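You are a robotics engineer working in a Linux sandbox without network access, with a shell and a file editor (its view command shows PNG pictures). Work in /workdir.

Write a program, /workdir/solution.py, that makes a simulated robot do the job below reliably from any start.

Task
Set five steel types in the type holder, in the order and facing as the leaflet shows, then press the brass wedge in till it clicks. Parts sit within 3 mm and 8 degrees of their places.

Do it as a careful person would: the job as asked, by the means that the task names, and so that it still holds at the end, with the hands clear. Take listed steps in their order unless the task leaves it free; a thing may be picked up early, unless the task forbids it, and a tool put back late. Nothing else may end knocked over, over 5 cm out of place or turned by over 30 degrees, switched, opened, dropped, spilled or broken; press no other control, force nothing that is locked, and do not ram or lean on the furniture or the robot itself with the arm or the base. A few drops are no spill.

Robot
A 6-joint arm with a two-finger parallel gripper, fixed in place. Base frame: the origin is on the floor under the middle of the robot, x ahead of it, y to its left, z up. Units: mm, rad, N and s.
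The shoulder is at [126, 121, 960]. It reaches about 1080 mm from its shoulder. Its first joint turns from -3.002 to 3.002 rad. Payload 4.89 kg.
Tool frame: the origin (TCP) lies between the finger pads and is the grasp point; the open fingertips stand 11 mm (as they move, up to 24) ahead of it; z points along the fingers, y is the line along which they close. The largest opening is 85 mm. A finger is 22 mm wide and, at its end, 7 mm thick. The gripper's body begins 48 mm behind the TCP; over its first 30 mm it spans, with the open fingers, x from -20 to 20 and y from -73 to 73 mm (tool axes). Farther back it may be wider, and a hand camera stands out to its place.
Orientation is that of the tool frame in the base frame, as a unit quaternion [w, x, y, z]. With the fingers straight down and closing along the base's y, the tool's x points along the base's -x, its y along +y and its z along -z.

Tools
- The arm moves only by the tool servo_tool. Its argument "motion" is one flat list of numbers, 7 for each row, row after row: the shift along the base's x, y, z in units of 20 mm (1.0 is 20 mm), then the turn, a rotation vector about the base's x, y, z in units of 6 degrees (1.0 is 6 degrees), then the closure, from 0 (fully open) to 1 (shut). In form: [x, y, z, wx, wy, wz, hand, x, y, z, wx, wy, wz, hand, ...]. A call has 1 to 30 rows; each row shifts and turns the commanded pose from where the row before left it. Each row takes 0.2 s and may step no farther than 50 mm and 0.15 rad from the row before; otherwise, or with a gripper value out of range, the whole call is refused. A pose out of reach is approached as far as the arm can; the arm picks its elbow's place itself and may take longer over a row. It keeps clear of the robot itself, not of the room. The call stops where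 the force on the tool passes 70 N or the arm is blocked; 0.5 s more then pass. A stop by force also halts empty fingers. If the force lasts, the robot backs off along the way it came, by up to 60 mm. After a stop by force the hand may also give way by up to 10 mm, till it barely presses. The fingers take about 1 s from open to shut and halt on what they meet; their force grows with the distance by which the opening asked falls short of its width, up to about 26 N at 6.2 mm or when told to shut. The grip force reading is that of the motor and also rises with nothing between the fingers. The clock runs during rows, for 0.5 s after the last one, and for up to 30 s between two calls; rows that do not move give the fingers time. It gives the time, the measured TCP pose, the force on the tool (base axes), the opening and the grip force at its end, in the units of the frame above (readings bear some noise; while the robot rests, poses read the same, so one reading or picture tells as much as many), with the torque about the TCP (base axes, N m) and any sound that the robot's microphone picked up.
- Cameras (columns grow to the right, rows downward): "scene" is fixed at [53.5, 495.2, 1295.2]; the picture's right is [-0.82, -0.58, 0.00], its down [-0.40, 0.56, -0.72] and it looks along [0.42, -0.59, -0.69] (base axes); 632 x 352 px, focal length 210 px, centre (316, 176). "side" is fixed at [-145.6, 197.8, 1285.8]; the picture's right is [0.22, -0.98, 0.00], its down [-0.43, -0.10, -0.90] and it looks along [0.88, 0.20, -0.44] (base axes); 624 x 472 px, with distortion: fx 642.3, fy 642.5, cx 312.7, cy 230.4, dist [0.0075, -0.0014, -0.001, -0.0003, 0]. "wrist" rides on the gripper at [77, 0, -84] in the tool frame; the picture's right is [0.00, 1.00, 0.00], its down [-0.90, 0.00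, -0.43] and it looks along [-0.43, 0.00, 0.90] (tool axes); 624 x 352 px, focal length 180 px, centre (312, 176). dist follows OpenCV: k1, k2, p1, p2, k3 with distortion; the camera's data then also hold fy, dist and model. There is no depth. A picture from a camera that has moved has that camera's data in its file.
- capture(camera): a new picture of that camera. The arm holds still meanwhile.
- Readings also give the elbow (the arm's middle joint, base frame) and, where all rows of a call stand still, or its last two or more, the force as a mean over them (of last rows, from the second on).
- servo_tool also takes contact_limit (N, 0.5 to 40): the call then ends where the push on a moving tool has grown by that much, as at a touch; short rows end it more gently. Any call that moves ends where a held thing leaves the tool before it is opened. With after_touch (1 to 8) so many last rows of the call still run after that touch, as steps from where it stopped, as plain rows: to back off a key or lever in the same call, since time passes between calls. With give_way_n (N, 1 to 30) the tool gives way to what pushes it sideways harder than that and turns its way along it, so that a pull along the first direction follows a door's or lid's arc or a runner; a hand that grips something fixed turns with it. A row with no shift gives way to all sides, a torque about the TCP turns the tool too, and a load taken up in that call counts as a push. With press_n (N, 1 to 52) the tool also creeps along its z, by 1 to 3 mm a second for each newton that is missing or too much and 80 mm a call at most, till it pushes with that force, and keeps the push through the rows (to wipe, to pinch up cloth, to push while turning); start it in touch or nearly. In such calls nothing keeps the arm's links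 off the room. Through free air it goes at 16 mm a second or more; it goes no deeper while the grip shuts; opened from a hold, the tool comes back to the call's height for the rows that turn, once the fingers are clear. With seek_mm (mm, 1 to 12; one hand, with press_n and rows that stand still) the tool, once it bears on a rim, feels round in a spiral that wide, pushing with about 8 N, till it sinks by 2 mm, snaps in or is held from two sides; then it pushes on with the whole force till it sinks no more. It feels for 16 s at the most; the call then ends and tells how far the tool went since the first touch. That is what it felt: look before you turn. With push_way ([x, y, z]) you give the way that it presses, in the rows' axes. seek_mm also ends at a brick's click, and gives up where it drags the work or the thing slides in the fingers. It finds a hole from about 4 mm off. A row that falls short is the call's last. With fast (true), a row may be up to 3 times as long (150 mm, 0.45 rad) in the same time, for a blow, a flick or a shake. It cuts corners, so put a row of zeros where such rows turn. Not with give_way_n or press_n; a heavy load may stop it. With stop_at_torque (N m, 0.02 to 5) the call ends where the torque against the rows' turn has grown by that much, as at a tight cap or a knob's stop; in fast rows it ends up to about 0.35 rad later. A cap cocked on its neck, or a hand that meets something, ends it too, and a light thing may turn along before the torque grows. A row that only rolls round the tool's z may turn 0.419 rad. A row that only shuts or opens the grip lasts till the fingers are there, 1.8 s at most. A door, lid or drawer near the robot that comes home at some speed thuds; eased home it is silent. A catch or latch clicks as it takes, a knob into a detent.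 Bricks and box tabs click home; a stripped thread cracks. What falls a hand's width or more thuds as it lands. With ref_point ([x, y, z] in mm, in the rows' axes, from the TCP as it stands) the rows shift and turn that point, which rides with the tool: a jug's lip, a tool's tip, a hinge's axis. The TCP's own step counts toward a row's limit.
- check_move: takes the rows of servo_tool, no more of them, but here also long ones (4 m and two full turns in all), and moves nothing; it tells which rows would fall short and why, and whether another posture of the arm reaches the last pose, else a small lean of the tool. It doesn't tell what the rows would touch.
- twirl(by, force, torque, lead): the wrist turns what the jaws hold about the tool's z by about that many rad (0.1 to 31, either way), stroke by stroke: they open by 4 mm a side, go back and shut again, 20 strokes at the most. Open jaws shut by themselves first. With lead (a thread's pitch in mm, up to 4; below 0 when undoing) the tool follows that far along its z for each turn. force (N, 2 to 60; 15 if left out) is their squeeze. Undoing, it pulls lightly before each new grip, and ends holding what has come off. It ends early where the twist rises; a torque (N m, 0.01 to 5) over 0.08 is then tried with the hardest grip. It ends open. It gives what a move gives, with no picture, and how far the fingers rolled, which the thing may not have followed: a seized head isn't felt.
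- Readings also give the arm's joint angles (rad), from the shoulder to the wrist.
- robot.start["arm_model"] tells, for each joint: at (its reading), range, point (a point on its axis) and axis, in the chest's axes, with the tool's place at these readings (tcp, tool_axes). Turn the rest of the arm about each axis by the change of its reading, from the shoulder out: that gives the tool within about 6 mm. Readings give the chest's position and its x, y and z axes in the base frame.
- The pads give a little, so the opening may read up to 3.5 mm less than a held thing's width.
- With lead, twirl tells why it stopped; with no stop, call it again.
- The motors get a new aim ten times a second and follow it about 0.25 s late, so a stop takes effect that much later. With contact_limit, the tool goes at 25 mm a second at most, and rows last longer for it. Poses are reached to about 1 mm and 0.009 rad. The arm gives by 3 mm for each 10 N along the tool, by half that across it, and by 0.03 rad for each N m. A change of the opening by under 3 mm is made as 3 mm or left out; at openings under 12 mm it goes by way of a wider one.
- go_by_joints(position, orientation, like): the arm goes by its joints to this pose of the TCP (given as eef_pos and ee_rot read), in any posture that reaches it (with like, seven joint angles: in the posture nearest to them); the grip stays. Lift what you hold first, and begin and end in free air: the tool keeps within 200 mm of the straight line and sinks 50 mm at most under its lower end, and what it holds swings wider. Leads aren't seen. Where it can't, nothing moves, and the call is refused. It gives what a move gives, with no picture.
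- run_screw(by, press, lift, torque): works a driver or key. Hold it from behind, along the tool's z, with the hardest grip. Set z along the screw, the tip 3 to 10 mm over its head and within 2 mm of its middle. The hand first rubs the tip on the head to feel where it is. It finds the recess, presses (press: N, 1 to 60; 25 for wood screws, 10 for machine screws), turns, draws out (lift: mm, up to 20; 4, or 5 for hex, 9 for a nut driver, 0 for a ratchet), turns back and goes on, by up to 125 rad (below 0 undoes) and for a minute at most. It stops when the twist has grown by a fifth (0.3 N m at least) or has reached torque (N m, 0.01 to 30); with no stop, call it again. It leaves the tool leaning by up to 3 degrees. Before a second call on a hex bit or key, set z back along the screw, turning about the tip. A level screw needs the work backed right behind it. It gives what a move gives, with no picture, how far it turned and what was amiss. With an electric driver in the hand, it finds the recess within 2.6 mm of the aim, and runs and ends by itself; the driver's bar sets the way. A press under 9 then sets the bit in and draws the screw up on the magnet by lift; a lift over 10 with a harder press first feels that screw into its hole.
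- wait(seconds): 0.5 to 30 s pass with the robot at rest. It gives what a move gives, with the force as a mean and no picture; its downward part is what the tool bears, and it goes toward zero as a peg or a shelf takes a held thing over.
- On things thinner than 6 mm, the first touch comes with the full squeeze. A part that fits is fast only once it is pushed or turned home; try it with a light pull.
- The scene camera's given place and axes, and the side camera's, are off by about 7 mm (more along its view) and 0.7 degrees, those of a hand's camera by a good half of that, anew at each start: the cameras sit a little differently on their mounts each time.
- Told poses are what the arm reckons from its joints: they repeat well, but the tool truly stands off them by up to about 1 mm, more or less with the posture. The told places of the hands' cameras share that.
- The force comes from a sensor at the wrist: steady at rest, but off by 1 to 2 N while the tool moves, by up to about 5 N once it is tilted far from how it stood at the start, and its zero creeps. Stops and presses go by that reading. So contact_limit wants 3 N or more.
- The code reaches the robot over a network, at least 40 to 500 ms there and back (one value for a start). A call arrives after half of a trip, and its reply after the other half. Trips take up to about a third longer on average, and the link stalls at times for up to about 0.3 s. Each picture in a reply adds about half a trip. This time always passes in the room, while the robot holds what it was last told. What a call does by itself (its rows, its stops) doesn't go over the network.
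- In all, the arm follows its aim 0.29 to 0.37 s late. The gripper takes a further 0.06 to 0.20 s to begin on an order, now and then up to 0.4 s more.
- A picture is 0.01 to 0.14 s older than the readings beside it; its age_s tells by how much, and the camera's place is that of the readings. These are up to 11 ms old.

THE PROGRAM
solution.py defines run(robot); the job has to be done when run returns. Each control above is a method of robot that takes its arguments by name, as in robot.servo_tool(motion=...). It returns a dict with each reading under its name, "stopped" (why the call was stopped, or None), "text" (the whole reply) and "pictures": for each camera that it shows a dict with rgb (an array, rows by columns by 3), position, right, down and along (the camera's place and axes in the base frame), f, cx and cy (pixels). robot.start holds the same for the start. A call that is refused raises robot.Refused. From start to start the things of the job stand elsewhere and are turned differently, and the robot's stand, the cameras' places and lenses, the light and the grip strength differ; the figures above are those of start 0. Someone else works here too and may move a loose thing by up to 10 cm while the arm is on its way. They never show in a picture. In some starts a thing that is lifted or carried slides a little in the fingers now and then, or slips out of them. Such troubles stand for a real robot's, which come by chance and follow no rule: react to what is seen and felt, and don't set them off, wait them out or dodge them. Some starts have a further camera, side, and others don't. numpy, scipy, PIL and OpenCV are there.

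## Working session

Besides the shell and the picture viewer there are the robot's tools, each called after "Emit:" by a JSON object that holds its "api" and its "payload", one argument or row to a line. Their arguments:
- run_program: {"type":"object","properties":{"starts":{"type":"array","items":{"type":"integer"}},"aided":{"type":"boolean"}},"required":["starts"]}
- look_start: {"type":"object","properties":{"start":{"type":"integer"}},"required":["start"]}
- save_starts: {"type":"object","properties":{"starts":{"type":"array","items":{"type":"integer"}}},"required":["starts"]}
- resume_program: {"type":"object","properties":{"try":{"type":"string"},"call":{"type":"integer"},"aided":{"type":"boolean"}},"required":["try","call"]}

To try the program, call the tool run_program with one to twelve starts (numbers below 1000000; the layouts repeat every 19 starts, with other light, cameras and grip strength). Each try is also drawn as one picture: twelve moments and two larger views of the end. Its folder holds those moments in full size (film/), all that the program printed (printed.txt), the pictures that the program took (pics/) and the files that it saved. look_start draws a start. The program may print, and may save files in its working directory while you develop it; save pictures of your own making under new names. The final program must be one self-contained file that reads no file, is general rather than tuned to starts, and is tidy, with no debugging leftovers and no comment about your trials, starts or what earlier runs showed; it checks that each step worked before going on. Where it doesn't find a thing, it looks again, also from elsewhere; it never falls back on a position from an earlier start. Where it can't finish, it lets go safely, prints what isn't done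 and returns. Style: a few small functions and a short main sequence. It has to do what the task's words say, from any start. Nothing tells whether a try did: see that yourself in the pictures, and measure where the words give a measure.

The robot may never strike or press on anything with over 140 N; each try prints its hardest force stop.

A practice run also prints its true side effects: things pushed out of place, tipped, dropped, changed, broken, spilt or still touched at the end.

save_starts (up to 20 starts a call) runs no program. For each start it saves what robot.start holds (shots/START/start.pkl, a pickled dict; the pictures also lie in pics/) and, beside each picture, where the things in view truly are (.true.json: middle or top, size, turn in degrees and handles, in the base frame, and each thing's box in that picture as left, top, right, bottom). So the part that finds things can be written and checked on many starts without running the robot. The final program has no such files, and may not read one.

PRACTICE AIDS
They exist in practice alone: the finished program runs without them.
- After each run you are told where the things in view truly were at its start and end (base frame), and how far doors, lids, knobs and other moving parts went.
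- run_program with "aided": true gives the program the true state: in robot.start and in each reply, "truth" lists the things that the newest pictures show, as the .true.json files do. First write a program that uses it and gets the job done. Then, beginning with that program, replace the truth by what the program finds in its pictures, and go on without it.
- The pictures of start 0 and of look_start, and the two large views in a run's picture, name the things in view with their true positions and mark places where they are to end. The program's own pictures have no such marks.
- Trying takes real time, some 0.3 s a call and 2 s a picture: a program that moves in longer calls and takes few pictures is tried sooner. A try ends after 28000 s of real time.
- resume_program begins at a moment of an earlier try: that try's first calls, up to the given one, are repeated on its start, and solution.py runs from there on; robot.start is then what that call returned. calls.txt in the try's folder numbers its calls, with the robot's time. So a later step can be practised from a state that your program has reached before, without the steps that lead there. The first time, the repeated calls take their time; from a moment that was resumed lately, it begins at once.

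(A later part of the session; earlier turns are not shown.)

Emit:
{"api": "run_program", "payload": {
  "starts": [3,4,10,18,20,23,26,29],
  "aided": true
}}

```text
start 3: the program ran to its end; ended at 2178 s after 1060 calls; force stops 0; side effects: none; picture: runs/016_start3/film.png
truly, at the start (base frame, mm): white steel type middle [568.0, 635.0, 764.0], turned -157.0 degrees; blue steel type middle [788.0, 647.0, 764.0], turned 177.0 degrees; green steel type middle [791.0, 406.0, 764.0], turned 85.0 degrees; yellow steel type middle [631.0, 618.0, 764.0], turned 176.0 degrees; red steel type middle [800.0, 353.0, 764.0], turned 11.0 degrees; brass wedge middle [704.0, 450.0, 750.0], turned -86.0 degrees; bearing roller middle [371.0, 433.0, 756.0], turned 0.0 degrees; bearing roller middle [329.0, 433.0, 756.0], turned 0.0 degrees; bearing roller middle [371.0, 473.0, 756.0], turned 0.0 degrees; type block middle [525.0, 523.0, 751.0], turned 0.0 degrees; roller block middle [350.0, 473.0, 746.0], turned 0.0 degrees; bearing roller middle [329.0, 473.0, 756.0], turned 0.0 degrees; purple steel type middle [503.0, 547.0, 770.0], turned 0.0 degrees; bearing roller middle [371.0, 513.0, 756.0], turned 0.0 degrees; bearing roller middle [329.0, 513.0, 756.0], turned 0.0 degrees
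truly, at the end (base frame, mm): white steel type middle [644.0, 503.0, 784.0], turned 0.0 degrees; blue steel type middle [658.0, 503.0, 784.0], turned 0.0 degrees; green steel type middle [672.0, 503.0, 784.0], turned 0.0 degrees; yellow steel type middle [686.0, 503.0, 784.0], turned 0.0 degrees; red steel type middle [700.0, 503.0, 784.0], turned 0.0 degrees; brass wedge middle [716.0, 503.0, 786.0], turned 0.0 degrees; orange steel type middle [857.0, 499.0, 770.0], turned 0.0 degrees; wedge block middle [732.0, 609.0, 752.0], turned 0.0 degrees; type block middle [525.0, 523.0, 751.0], turned 0.0 degrees; type block middle [835.0, 523.0, 751.0], turned 0.0 degrees; purple steel type middle [503.0, 547.0, 770.0], turned 0.0 degrees; pink steel type middle [857.0, 547.0, 770.0], turned -90.0 degrees; bearing roller middle [371.0, 433.0, 756.0], turned 0.0 degrees; bearing roller middle [371.0, 473.0, 756.0], turned 0.0 degrees; bearing roller middle [371.0, 513.0, 756.0], turned 0.0 degrees; roller block middle [350.0, 473.0, 746.0], turned 0.0 degrees
Looking again: the part slipped out.
Looking again: the part slipped out.
Looking again: the yellow part has been moved.
Looking again: the fingers missed the brass part.
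Looking again: the part slipped out.
Looking again: the brass part did not go in.
Looking again: the part slipped out.
Looking again: the brass part did not go in.
Looking again: the brass part did not go in.
Looking again: the part slipped out.
Looking again: the part slipped out.
The five types are set and the wedge has clicked in.

start 4: the program ran to its end; ended at 722 s after 327 calls; force stops 0; side effects: none; picture: runs/016_start4/film.png
truly, at the start (base frame, mm): white steel type middle [581.0, 470.0, 747.0], turned -95.0 degrees; blue steel type middle [719.0, 437.0, 772.0], turned -146.0 degrees; green steel type middle [631.0, 353.0, 764.0], turned 110.0 degrees; yellow steel type middle [638.0, 548.0, 764.0], turned 149.0 degrees; red steel type middle [676.0, 293.0, 764.0], turned -14.0 degrees; brass wedge middle [594.0, 526.0, 747.0], turned -92.0 degrees; purple steel type middle [503.0, 447.0, 770.0], turned 0.0 degrees; bearing roller middle [371.0, 373.0, 756.0], turned 0.0 degrees; bearing roller middle [371.0, 413.0, 756.0], turned 0.0 degrees; bearing roller middle [371.0, 333.0, 756.0], turned 0.0 degrees; type block middle [525.0, 423.0, 751.0], turned 0.0 degrees; bearing roller middle [329.0, 373.0, 756.0], turned 0.0 degrees; bearing roller middle [329.0, 413.0, 756.0], turned 0.0 degrees; bearing roller middle [329.0, 333.0, 756.0], turned 0.0 degrees; roller block middle [350.0, 373.0, 746.0], turned 0.0 degrees; black end plate middle [335.0, 493.0, 744.0], turned 180.0 degrees
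truly, at the end (base frame, mm): white steel type middle [644.0, 403.0, 784.0], turned 0.0 degrees; blue steel type middle [658.0, 402.0, 784.0], turned 0.0 degrees; green steel type middle [672.0, 403.0, 784.0], turned 0.0 degrees; yellow steel type middle [686.0, 402.0, 784.0], turned 0.0 degrees; red steel type middle [700.0, 403.0, 784.0], turned 0.0 degrees; brass wedge middle [716.0, 403.0, 786.0], turned 180.0 degrees; orange steel type middle [857.0, 399.0, 770.0], turned 0.0 degrees; wedge block middle [730.0, 508.0, 752.0], turned 0.0 degrees; type block middle [525.0, 423.0, 751.0], turned 0.0 degrees; type block middle [835.0, 423.0, 751.0], turned 0.0 degrees; purple steel type middle [503.0, 447.0, 770.0], turned 0.0 degrees; pink steel type middle [857.0, 447.0, 770.0], turned -90.0 degrees; bearing roller middle [371.0, 333.0, 756.0], turned 0.0 degrees; bearing roller middle [371.0, 373.0, 756.0], turned 0.0 degrees; bearing roller middle [371.0, 413.0, 756.0], turned 0.0 degrees; roller block middle [350.0, 373.0, 746.0], turned 0.0 degrees
The five types are set and the wedge has clicked in.

start 10: the program ran to its end; ended at 105 s after 43 calls; force stops 0; side effects: none; picture: runs/016_start10/film.png
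truly, at the start (base frame, mm): white steel type middle [488.0, -602.0, 764.0], turned -69.0 degrees; blue steel type middle [372.0, -647.0, 772.0], turned 130.0 degrees; green steel type middle [437.0, -669.0, 772.0], turned -94.0 degrees; yellow steel type middle [346.0, -803.0, 764.0], turned 39.0 degrees; red steel type middle [264.0, -748.0, 764.0], turned -130.0 degrees; brass wedge middle [546.0, -628.0, 747.0], turned -44.0 degrees; bearing roller middle [333.0, -371.0, 756.0], turned -90.0 degrees; bearing roller middle [333.0, -329.0, 756.0], turned -90.0 degrees; bearing roller middle [373.0, -371.0, 756.0], turned -90.0 degrees; purple steel type middle [447.0, -503.0, 770.0], turned -90.0 degrees; roller block middle [373.0, -350.0, 746.0], turned -90.0 degrees; bearing roller middle [413.0, -371.0, 756.0], turned -90.0 degrees; type block middle [423.0, -525.0, 751.0], turned -90.0 degrees; bearing roller middle [413.0, -329.0, 756.0], turned -90.0 degrees
truly, at the end (base frame, mm): white steel type middle [488.0, -602.0, 764.0], turned -69.0 degrees; blue steel type middle [372.0, -647.0, 772.0], turned 130.0 degrees; green steel type middle [437.0, -669.0, 772.0], turned -94.0 degrees; yellow steel type middle [346.0, -803.0, 764.0], turned 39.0 degrees; red steel type middle [264.0, -748.0, 764.0], turned -130.0 degrees; brass wedge middle [546.0, -628.0, 747.0], turned -44.0 degrees
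The job is not done: the type holder was not found. Parts no

start 18: the program ran to its end; ended at 751 s after 349 calls; force stops 0; side effects: none; picture: runs/016_start18/film.png
truly, at the start (base frame, mm): white steel type middle [628.0, 670.0, 764.0], turned -112.0 degrees; blue steel type middle [516.0, 723.0, 764.0], turned -16.0 degrees; green steel type middle [740.0, 463.0, 764.0], turned 81.0 degrees; yellow steel type middle [907.0, 420.0, 764.0], turned 17.0 degrees; red steel type middle [439.0, 581.0, 764.0], turned 156.0 degrees; brass wedge middle [775.0, 387.0, 747.0], turned -140.0 degrees; bearing roller middle [371.0, 483.0, 756.0], turned 0.0 degrees; bearing roller middle [329.0, 483.0, 756.0], turned 0.0 degrees; bearing roller middle [371.0, 523.0, 756.0], turned 0.0 degrees; bearing roller middle [329.0, 523.0, 756.0], turned 0.0 degrees; roller block middle [350.0, 523.0, 746.0], turned 0.0 degrees; bearing roller middle [371.0, 563.0, 756.0], turned 0.0 degrees; bearing roller middle [329.0, 563.0, 756.0], turned 0.0 degrees; purple steel type middle [503.0, 597.0, 770.0], turned 0.0 degrees; type block middle [525.0, 573.0, 751.0], turned 0.0 degrees; black end plate middle [335.0, 643.0, 744.0], turned 180.0 degrees
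truly, at the end (base frame, mm): white steel type middle [644.0, 553.0, 784.0], turned 0.0 degrees; blue steel type middle [658.0, 552.0, 784.0], turned 0.0 degrees; green steel type middle [672.0, 553.0, 784.0], turned 0.0 degrees; yellow steel type middle [687.0, 552.0, 784.0], turned 0.0 degrees; red steel type middle [701.0, 552.0, 784.0], turned 0.0 degrees; brass wedge middle [716.0, 553.0, 786.0], turned -180.0 degrees; orange steel type middle [857.0, 549.0, 770.0], turned 0.0 degrees; wedge block middle [730.0, 658.0, 752.0], turned 0.0 degrees; type block middle [525.0, 573.0, 751.0], turned 0.0 degrees; type block middle [835.0, 573.0, 751.0], turned 0.0 degrees; purple steel type middle [503.0, 597.0, 770.0], turned 0.0 degrees; pink steel type middle [857.0, 597.0, 770.0], turned -90.0 degrees; bearing roller middle [371.0, 483.0, 756.0], turned 0.0 degrees; bearing roller middle [371.0, 523.0, 756.0], turned 0.0 degrees; bearing roller middle [371.0, 563.0, 756.0], turned 0.0 degrees; leaflet middle [798.0, 847.0, 873.0], turned -13.0 degrees
Looking again: the part slipped out.
Looking again: the part slipped out.
The five types are set and the wedge has clicked in.

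start 20: the program ran to its end; ended at 635 s after 282 calls; force stops 0; side effects: none; picture: runs/016_start20/film.png
truly, at the start (base frame, mm): white steel type middle [807.0, 568.0, 764.0], turned 57.0 degrees; blue steel type middle [791.0, 369.0, 764.0], turned -136.0 degrees; green steel type middle [709.0, 336.0, 764.0], turned -170.0 degrees; yellow steel type middle [674.0, 423.0, 772.0], turned 104.0 degrees; red steel type middle [567.0, 550.0, 764.0], turned -46.0 degrees; brass wedge middle [695.0, 520.0, 747.0], turned -9.0 degrees; bearing roller middle [371.0, 383.0, 756.0], turned 0.0 degrees; type block middle [525.0, 473.0, 751.0], turned 0.0 degrees; purple steel type middle [503.0, 497.0, 770.0], turned 0.0 degrees; bearing roller middle [371.0, 423.0, 756.0], turned 0.0 degrees; bearing roller middle [329.0, 383.0, 756.0], turned 0.0 degrees; bearing roller middle [371.0, 463.0, 756.0], turned 0.0 degrees; roller block middle [350.0, 423.0, 746.0], turned 0.0 degrees; bearing roller middle [329.0, 423.0, 756.0], turned 0.0 degrees; bearing roller middle [329.0, 463.0, 756.0], turned 0.0 degrees; wedge block middle [725.0, 552.0, 752.0], turned -4.0 degrees
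truly, at the end (base frame, mm): white steel type middle [644.0, 453.0, 784.0], turned 0.0 degrees; blue steel type middle [658.0, 453.0, 784.0], turned 0.0 degrees; green steel type middle [672.0, 453.0, 784.0], turned 0.0 degrees; yellow steel type middle [686.0, 453.0, 784.0], turned 0.0 degrees; red steel type middle [700.0, 453.0, 784.0], turned 0.0 degrees; brass wedge middle [716.0, 453.0, 786.0], turned 180.0 degrees; wedge block middle [725.0, 552.0, 752.0], turned -4.0 degrees; orange steel type middle [857.0, 449.0, 770.0], turned 0.0 degrees; type block middle [525.0, 473.0, 751.0], turned 0.0 degrees; type block middle [835.0, 473.0, 751.0], turned 0.0 degrees; purple steel type middle [503.0, 497.0, 770.0], turned 0.0 degrees; pink steel type middle [857.0, 497.0, 770.0], turned -90.0 degrees; leaflet middle [731.0, 733.0, 873.0], turned 6.0 degrees; bearing roller middle [371.0, 383.0, 756.0], turned 0.0 degrees; bearing roller middle [371.0, 423.0, 756.0], turned 0.0 degrees; bearing roller middle [371.0, 463.0, 756.0], turned 0.0 degrees
The five types are set and the wedge has clicked in.

start 23: the program ran to its end; ended at 975 s after 418 calls; force stops 0; side effects: none; picture: runs/016_start23/film.png
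truly, at the start (base frame, mm): white steel type middle [581.0, 471.0, 747.0], turned -95.0 degrees; blue steel type middle [719.0, 437.0, 772.0], turned -146.0 degrees; green steel type middle [631.0, 353.0, 764.0], turned 110.0 degrees; yellow steel type middle [638.0, 548.0, 764.0], turned 149.0 degrees; red steel type middle [676.0, 293.0, 764.0], turned -14.0 degrees; brass wedge middle [594.0, 526.0, 747.0], turned -92.0 degrees; bearing roller middle [329.0, 373.0, 756.0], turned 0.0 degrees; bearing roller middle [329.0, 413.0, 756.0], turned 0.0 degrees; bearing roller middle [329.0, 333.0, 756.0], turned 0.0 degrees; bearing roller middle [371.0, 373.0, 756.0], turned 0.0 degrees; roller block middle [350.0, 373.0, 746.0], turned 0.0 degrees; bearing roller middle [371.0, 413.0, 756.0], turned 0.0 degrees; flanged inner race middle [100.0, 348.0, 758.0], turned 0.0 degrees; bearing roller middle [371.0, 333.0, 756.0], turned 0.0 degrees; brass cage middle [105.0, 448.0, 749.0], turned 10.0 degrees; black end plate middle [335.0, 493.0, 744.0], turned 180.0 degrees
truly, at the end (base frame, mm): white steel type middle [644.0, 403.0, 784.0], turned 0.0 degrees; blue steel type middle [658.0, 403.0, 784.0], turned 0.0 degrees; green steel type middle [672.0, 403.0, 784.0], turned 0.0 degrees; yellow steel type middle [686.0, 403.0, 784.0], turned 0.0 degrees; red steel type middle [700.0, 403.0, 784.0], turned 0.0 degrees; brass wedge middle [716.0, 403.0, 786.0], turned -180.0 degrees; orange steel type middle [857.0, 399.0, 770.0], turned 0.0 degrees; wedge block middle [730.0, 508.0, 752.0], turned 0.0 degrees; type block middle [525.0, 423.0, 751.0], turned 0.0 degrees; type block middle [835.0, 423.0, 751.0], turned 0.0 degrees; purple steel type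 middle [503.0, 447.0, 770.0], turned 0.0 degrees; pink steel type middle [857.0, 447.0, 770.0], turned -90.0 degrees; bearing roller middle [371.0, 333.0, 756.0], turned 0.0 degrees; bearing roller middle [371.0, 373.0, 756.0], turned 0.0 degrees; bearing roller middle [371.0, 413.0, 756.0], turned 0.0 degrees; roller block middle [350.0, 373.0, 746.0], turned 0.0 degrees
Looking again: the blue part has been moved.
The five types are set and the wedge has clicked in.

start 26: the program ran to its end; ended at 1751 s after 684 calls; force stops 0; side effects: none; picture: runs/016_start26/film.png
truly, at the start (base frame, mm): white steel type middle [637.0, 517.0, 747.0], turned 104.0 degrees; blue steel type middle [702.0, 380.0, 764.0], turned -160.0 degrees; green steel type middle [612.0, 588.0, 764.0], turned -156.0 degrees; yellow steel type middle [545.0, 308.0, 764.0], turned -177.0 degrees; red steel type middle [491.0, 556.0, 764.0], turned 99.0 degrees; brass wedge middle [440.0, 561.0, 747.0], turned -102.0 degrees
truly, at the end (base frame, mm): white steel type middle [594.0, 453.0, 784.0], turned 0.0 degrees; blue steel type middle [608.0, 453.0, 784.0], turned 0.0 degrees; green steel type middle [622.0, 453.0, 784.0], turned 0.0 degrees; yellow steel type middle [636.0, 453.0, 784.0], turned 0.0 degrees; red steel type middle [650.0, 453.0, 784.0], turned 0.0 degrees; brass wedge middle [666.0, 453.0, 786.0], turned 180.0 degrees; orange steel type middle [807.0, 449.0, 770.0], turned 0.0 degrees; wedge block middle [682.0, 558.0, 752.0], turned 2.0 degrees; type block middle [475.0, 473.0, 751.0], turned 0.0 degrees; type block middle [785.0, 473.0, 751.0], turned 0.0 degrees; purple steel type middle [453.0, 497.0, 770.0], turned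 0.0 degrees; pink steel type middle [807.0, 497.0, 770.0], turned -90.0 degrees; bearing roller middle [321.0, 383.0, 756.0], turned 0.0 degrees; bearing roller middle [321.0, 423.0, 756.0], turned 0.0 degrees; bearing roller middle [321.0, 463.0, 756.0], turned 0.0 degrees; leaflet middle [706.0, 745.0, 873.0], turned 3.0 degrees
Looking again: the fingers missed the white part.
Looking again: the part slipped out.
Looking again: the part slipped out.
Looking again: the part slipped out.
Looking again: the part slipped out.
Looking again: the part slipped out.
Looking again: the part slipped out.
The five types are set and the wedge has clicked in.

start 29: the program ran to its end; ended at 178 s after 59 calls; force stops 0; side effects: none; picture: runs/016_start29/film.png
truly, at the start (base frame, mm): white steel type middle [488.0, -602.0, 764.0], turned -69.0 degrees; blue steel type middle [372.0, -647.0, 772.0], turned 130.0 degrees; green steel type middle [437.0, -669.0, 772.0], turned -94.0 degrees; yellow steel type middle [346.0, -803.0, 764.0], turned 39.0 degrees; red steel type middle [264.0, -748.0, 764.0], turned -130.0 degrees; brass wedge middle [546.0, -628.0, 747.0], turned -44.0 degrees; leaflet middle [677.0, -215.0, 873.0], turned -90.0 degrees; brass cage middle [448.0, -105.0, 749.0], turned -80.0 degrees; steel tyre middle [403.0, -20.0, 752.0], turned -90.0 degrees; flanged inner race middle [348.0, -100.0, 758.0], turned -90.0 degrees; bearing roller middle [413.0, -329.0, 756.0], turned -90.0 degrees; black end plate middle [493.0, -335.0, 744.0], turned 90.0 degrees; bearing roller middle [373.0, -329.0, 756.0], turned -90.0 degrees; bearing roller middle [413.0, -371.0, 756.0], turned -90.0 degrees; bearing roller middle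 [333.0, -329.0, 756.0], turned -90.0 degrees; roller block middle [373.0, -350.0, 746.0], turned -90.0 degrees
truly, at the end (base frame, mm): white steel type middle [488.0, -602.0, 764.0], turned -69.0 degrees; blue steel type middle [372.0, -647.0, 772.0], turned 130.0 degrees; green steel type middle [437.0, -669.0, 772.0], turned -94.0 degrees; yellow steel type middle [346.0, -803.0, 764.0], turned 39.0 degrees; red steel type middle [264.0, -748.0, 764.0], turned -130.0 degrees; brass wedge middle [546.0, -628.0, 747.0], turned -44.0 degrees
truly, parts that move: teal mailer right inner wall turns from 90 (shut) to 0 (open) degrees: 0 at the start, 0 to 0 on the way, 0 at the end; teal mailer right wall top turns from 90 (shut) to 0 (open) degrees: 0 at the start, 0 to 0 on the way, 0 at the end; teal mailer right outer wall turns from 90 (shut) to 0 (open) degrees: -0 at the start, -0 to -0 on the way, -0 at the end; teal mailer right back ear turns from 90 (shut) to 0 (open) degrees: 0 at the start, 0 to 0 on the way, 0 at the end; teal mailer right front ear turns from 90 (shut) to 0 (open) degrees: -0 at the start, -0 to -0 on the way, -0 at the end; teal mailer right lid wing turns from 90 (shut) to 0 (open) degrees: 0 at the start, 0 to 0 on the way, 0 at the end
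The job is not done: the type holder was not found. Parts no
```

```bash
cd /workdir; sh rep.sh 016 | cut -c1-1500; echo; grep -v "^  \(white\|blue\|green\|yellow\|red\|brass\) \[\|REPLY" runs/016_start3/dbg.txt | sed -n '/inspect True brass/,$p' | sed 's/cpu.*//' | grep -v "sink" | cut -c1-115 | tr -s ' '
```

```text
start10 0 moves:  go False [285.1 -16.6 -0.8 -0.1 0.1 31. ] [-135. -6. 118. 144. 75. -22.] |  go False [ 596.2 -289. -0.7 -0. 0.2 76. ] [-174. -1. 114. 146. 78. -17.] |  go False [256.5 301.7 0.5 0.1 0.3 -43.2] [147. -1. 114. 147. 82. -12.] |  go False [ 120. -112.6 -0.3 1.4 -0.5 14. ] [-131. 0. 102. 117. 84. -21.] |  go False [ 431.1 -385.3 -0.4 1.3 -1.1 59.1] [-171. 5. 98. 117. 86. -17.] |  go False [118.6 197.1 0. -0.1 0.2 -24.7] [149. 5. 97. 117. 87. -12.] | The job is not done: the type holder was | END t 104.5 pics 14 cpu 1 
start18 9 moves: part slipped out. | hover 12 0.1 | part slipped out. |  in hand err [ 0.8 0.3 -4. ] tilt 1 yaw 0.0 w 14.0 pic 84 |  in hand err [ 2.4 -0.2 -3.7] tilt 0 yaw -180.0 w 22.0 pic 96 | OK | END t 750.8 pics 100 cpu 63 
start20 8 moves: OK | END t 634.9 pics 72 cpu 41 
start23 11 moves: found white e105.3 blue e1.3 green e1.2 yellow e1.1 red e1.2 brass e1.2 |  inspect False white e105.3 score 0.04 [-32.5 -0.6 49. ] pic 25 |  inspect False white e21.9 score 0.10 yaw err -74 [-97.4 56.3 24. ] pic 28 |  inspect False white e167.7 score 0.06 yaw err -179 [48.7 -0.9 44. ] pic 31 |  inspect False white e135.0 score 0.08 yaw err -173 [ 1.4 -13.1 44. ] pic 34 |  inspect False white e118.0 score 0.05 yaw err -176 [-1.7 13.9 44. ] pic 37 | hover 12 0.06 | blue part has been moved. | OK | END t 975.2 pics 126 cpu 89 
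start26 19 moves: fingers missed the white part | part slipped out. | part slipped out. | part slipped out. | part slipped out. |  TRUTH moved wedge block [ 49.9 105.5 11.1] -> [ 51.9 105.5 11.1] 2.0 0 pic 134 | part slipped out. | part slipped out. | OK | END t 1750.3 pics 210 cpu 139 
start29 0 moves:  go False [ 125. -113.2 -0.6 7. -2.6 13.8] [-133. -6. 118. 144. 75. -22.] |  go False [ 584.6 -273.6 -0.7 0.4 -0.2 73.6] [-172. -1. 114. 146. 78. -17.] |  go False [106.4 -92.7 -1. 0.9 0. 12.3] [-129. -0. 103. 116. 84. -22.] |  go False [ 460.9 -285.1 -0.9 0.4 -0.4 59.8] [-169. 5. 98. 117. 85. -17.] | The job is not done: the type holder was | END t 178.3 pics 19 cpu 1 
start3 21 moves: part slipped out. | part slipped out. | hover 12 0.03 | yellow part has been moved. |  inspect True brass e2.7 score 0.20 [ 22.3 -53.9 10.7] pic 122 | fingers missed the brass part | part slipped out. |  sink 17.7 [-0.5 -0.6 7.7] |  in hand err [ 0.8 -4.5 -1.2] tilt 9 yaw -90.0 w 13.9 pic 160 |  in hand err [ 0.4 -4.8 -2.2] tilt 80 yaw -177.0 w 13.9 pic 161 | brass part did not go in. |  in hand err [ 1.1 -2.6 -0.1] tilt 8 yaw -90.0 w 13.9 pic 179 |  inspect True brass e18.1 score 0.14 yaw err 179 [ 52.3 104.1 49.2] pic 182 | part slipped out. | found brass e18.1 |  inspect True brass e18.0 score 0.10 yaw err -179 [ 51.6 106.9 49.2] pic 199 |  sink 18.3 [-1.7 0.2 8.7] |  in hand err [ 0.6 -0.8 -17.8] tilt 0 yaw 0.0 w 22.1 pic 200 |  in hand err [ 0.5 -0.3 -18.3] tilt 1 yaw -89.0 w 22.1 pic 201 | brass part did not go in. | found brass e18.7 |  inspect True brass e18.0 score 0.11 yaw err -179 [ 51.9 106.5 49.2] pic 218 |  sink 20.2 [-1.8 -0.2 8. ] |  in hand err [ -0.1 0.3 -20.1] tilt 1 yaw -180.0 w 22.1 pic 219 |  sink 4.7 [ 0.3 -0.6 7.2] |  in hand err [ -0.1 0.7 -23. ] tilt 2 yaw -88.0 w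 22.1 pic 220 | brass part did not go in. | found brass e18.6 |  inspect True brass e18.0 score 0.11 yaw err -176 [ 52. 105.9 49.2] pic 237 |  sink 19.7 [-0.8 -0.1 7.1] |  in hand err [ -0.3 0.8 -17.9] tilt 0 yaw 180.0 w 22.1 pic 238 | part slipped out. | part slipped out. | OK | END t 2177.8 pics 277 cpu 168 
start4 10 moves: OK | END t 722.1 pics 81 cpu 46 

 inspect True brass e2.7 score 0.20 [ 22.3 -53.9 10.7] pic 122
 plan brass seat=False cost -0.5 w52 tilt 0/0 tip [-2.8 -7.7 0. ] goal [-165. -105. 10.7] 
 hover 24 0.81
Looking again: the fingers missed the brass part.
 found brass e1.5
 inspect True brass e2.1 score 0.19 [ 21.2 -54.6 10.7] pic 140
 plan brass seat=False cost -0.5 w52 tilt 0/0 tip [-2.8 -7.7 0. ] goal [-165. -105. 10.7] 
 hover 24 0.69
Looking again: the part slipped out.
 found brass e2.4
 inspect True brass e1.6 score 0.22 [-163.8 -88.5 10.7] pic 159
 plan brass seat=False cost 0.3 w14 tilt 40/50 tip [0. 0. 4.7] goal [ 50.1 104.8 32. ] 
 in hand err [ 0.8 -4.5 -1.2] tilt 9 yaw -90.0 w 13.9 pic 160
 in hand err [ 0.4 -4.8 -2.2] tilt 80 yaw -177.0 w 13.9 pic 161
Looking again: the brass part did not go in.
 found brass e2.5
 inspect True brass e1.5 score 0.24 [-163.6 -87.1 10.7] pic 178
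 plan brass seat=False cost 0.3 w14 tilt 40/50 tip [0. 0. 4.7] goal [ 50.1 104.8 32. ] 
 in hand err [ 1.1 -2.6 -0.1] tilt 8 yaw -90.0 w 13.9 pic 179
 inspect True brass e18.1 score 0.14 yaw err 179 [ 52.3 104.1 49.2] pic 182
 plan brass seat=True cost -2.1 w22 tilt 0/0 tip [-6. 0. 1.4] goal [36. 0. 46.] 
Looking again: the part slipped out.
 found brass e18.1
 inspect True brass e18.0 score 0.10 yaw err -179 [ 51.6 106.9 49.2] pic 199
 plan brass seat=True cost -1.9 w22 tilt 0/0 tip [-6. 0. -0.6] goal [36. 0. 46.] 
 in hand err [ 0.6 -0.8 -17.8] tilt 0 yaw 0.0 w 22.1 pic 200
 in hand err [ 0.5 -0.3 -18.3] tilt 1 yaw -89.0 w 22.1 pic 201
Looking again: the brass part did not go in.
 found brass e18.7
 inspect True brass e18.0 score 0.11 yaw err -179 [ 51.9 106.5 49.2] pic 218
 plan brass seat=True cost -0.9 w22 tilt 20/20 tip [4.8 0. 4.2] goal [36. 0. 46.] 
 in hand err [ -0.1 0.3 -20.1] tilt 1 yaw -180.0 w 22.1 pic 219
 in hand err [ -0.1 0.7 -23. ] tilt 2 yaw -88.0 w 22.1 pic 220
Looking again: the brass part did not go in.
 found brass e18.6
 inspect True brass e18.0 score 0.11 yaw err -176 [ 52. 105.9 49.2] pic 237
 plan brass seat=True cost -0.9 w22 tilt 20/20 tip [4.8 0. 4.2] goal [36. 0. 46.] 
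 in hand err [ -0.3 0.8 -17.9] tilt 0 yaw 180.0 w 22.1 pic 238
Looking again: the part slipped out.
 found brass e0.8
 inspect True brass e0.8 score 0.43 [94.8 56.2 6.7] pic 255
 plan brass seat=False cost -0.3 w52 tilt 0/0 tip [4.2 0.3 0. ] goal [-165. -105. 6.7] 
Looking again: the part slipped out.
 found brass e1.2
 inspect True brass e1.2 score 0.42 [-161.3 -102.2 6.7] pic 272
 plan brass seat=True cost 3.1 w22 tilt 50/40 tip [-4.3 0. 8.6] goal [36. 0. 46.] 
 in hand err [ 1.3 0.5 -1.4] tilt 2 yaw 0.0 w 22.1 pic 273
press snap [ 0.1 0.6 -1. ] [-3.6 -2.1 18. ]
The five types are set and the wedge has clicked in.
END t 2177.8 pics 277 
```

```bash
cd /workdir; ls; ls dev runs; wc -l dev/*.py; cat rep.sh; cat dev/build.sh; cat dev/ed.py
```

```text
dev
pics
rep.sh
runs
shots
solution.py
start0
v
dev:
LF.pkl
ba.py
benches.pkl
build.sh
cal.pkl
cal_003.pkl
cal_005.pkl
clean.py
data.py
data2.py
dbg.py
ed.py
lay.py
mont.py
orth.py
p1_geom.py
p2_arm.py
p3_see.py
p4_parts.py
p5_bench.py
p6_plan.py
p7_job.py
poses.pkl
stat.pkl
t1.py
t10.py
t11.py
t12.py
t13.py
t14.py
t15.py
t16.py
t17.py
t2.py
t3.py
t4.py
t5.py
t6.py
t7.py
t8.py
t9.py
vis.py
x1.py
x2.py
x3.py
x4.py
xlib.py

runs:
002_start1
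003_start1
005_start6
006_start16
007_start10
007_start4
008_start10
008_start4
009_start0
009_start1
009_start13
009_start14
009_start15
009_start2001
009_start3
009_start5
009_start7
009_start777777
009_start8
009_start9
010_start5
011_start9
012_start0
012_start1
012_start11
012_start2
012_start3
012_start4
012_start6
012_start7
012_start9
013_start10
013_start12
013_start13
013_start14
013_start15
013_start16
013_start17
013_start18
013_start8
014_start1
014_start12
014_start13
014_start7
015_start13
016_start10
016_start18
016_start20
016_start23
016_start26
016_start29
016_start3
016_start4
    68 dev/ba.py
  1173 dev/clean.py
     8 dev/data.py
    17 dev/data2.py
    89 dev/dbg.py
     8 dev/ed.py
    43 dev/lay.py
    16 dev/mont.py
    11 dev/orth.py
   202 dev/p1_geom.py
    82 dev/p2_arm.py
   173 dev/p3_see.py
   141 dev/p4_parts.py
   137 dev/p5_bench.py
   101 dev/p6_plan.py
   337 dev/p7_job.py
    15 dev/t1.py
     7 dev/t10.py
    28 dev/t11.py
    21 dev/t12.py
    12 dev/t13.py
    17 dev/t14.py
     8 dev/t15.py
    16 dev/t16.py
    13 dev/t17.py
    17 dev/t2.py
    23 dev/t3.py
    37 dev/t4.py
    53 dev/t5.py
    28 dev/t6.py
    15 dev/t7.py
    37 dev/t8.py
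    14 dev/t9.py
    35 dev/vis.py
    25 dev/x1.py
    30 dev/x2.py
    33 dev/x3.py
    47 dev/x4.py
    36 dev/xlib.py
  3173 total
# short report of a batch
for d in /workdir/runs/$1_start*; do python - $d <<'P'
import sys,re
d=sys.argv[1]; T=open(d+'/dbg.txt').read().split('\n'); out=[]
for i,l in enumerate(T):
    if 'TRUTH' in l or 'inspect False' in l or 'sits False' in l or 'plan None' in l or '  go ' in l or 'Error' in l: out.append(re.sub(r'\s+',' ',l)[:95])
    elif l.startswith('Looking'): out.append(l[19:48])
    elif 'found' in l and (max([float(x) for x in re.findall(r'e(\d+\.\d)',l)]+[0])>4 or '?' in l): out.append(l.strip())
    elif 'inspect True' in l and max([float(x) for x in re.findall(r'e(\d+\.\d)',l)]+[0])>2.5: out.append(re.sub(r'\s+',' ',l))
    elif 'inspect True' in l and float(re.findall(r'score (\S+)',l)[0])<.16: out.append(re.sub(r'\s+',' ',l))
    elif 'hover' in l and float(l.split()[-1])<.25: out.append(l.strip())
    elif 'sink' in l and 'sink' not in T[i+1] and abs(float(l.split()[1]))>3: out.append(re.sub(r'\s+',' ',l))
    elif 'in hand' in l and (max(abs(float(x)) for x in l.split('[')[1].split(']')[0].split())>3.5 or 4<int(l.split('tilt')[1].split()[0])<80): out.append(re.sub(r'\s+',' ',l))
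    elif l.startswith(('The ','END')): out.append(l[:40] if 'five' not in l else 'OK')
print(d.split('_')[-1],sum('plan' in l for l in T),'moves:',' | '.join(out))
P
done
cd /workdir/dev
cat p1_geom.py p2_arm.py p3_see.py p4_parts.py p5_bench.py p6_plan.py p7_job.py > clean.py
if [ "$1" = clean ]; then cp clean.py ../solution.py; else cat clean.py dbg.py > ../solution.py; fi
python -c "import ast;ast.parse(open('/workdir/solution.py').read())"; wc -l clean.py
def sub(f,*pairs):
    s=open(f).read()
    for a,b in pairs:
        if isinstance(a,tuple):
            i=s.index(a[0]); j=s.index(a[1],i) if a[1] else len(s); s=s[:i]+b+s[j:]
        else:
            assert s.count(a)==1,(f,a,s.count(a)); s=s.replace(a,b)
    open(f,'w').write(s)
```

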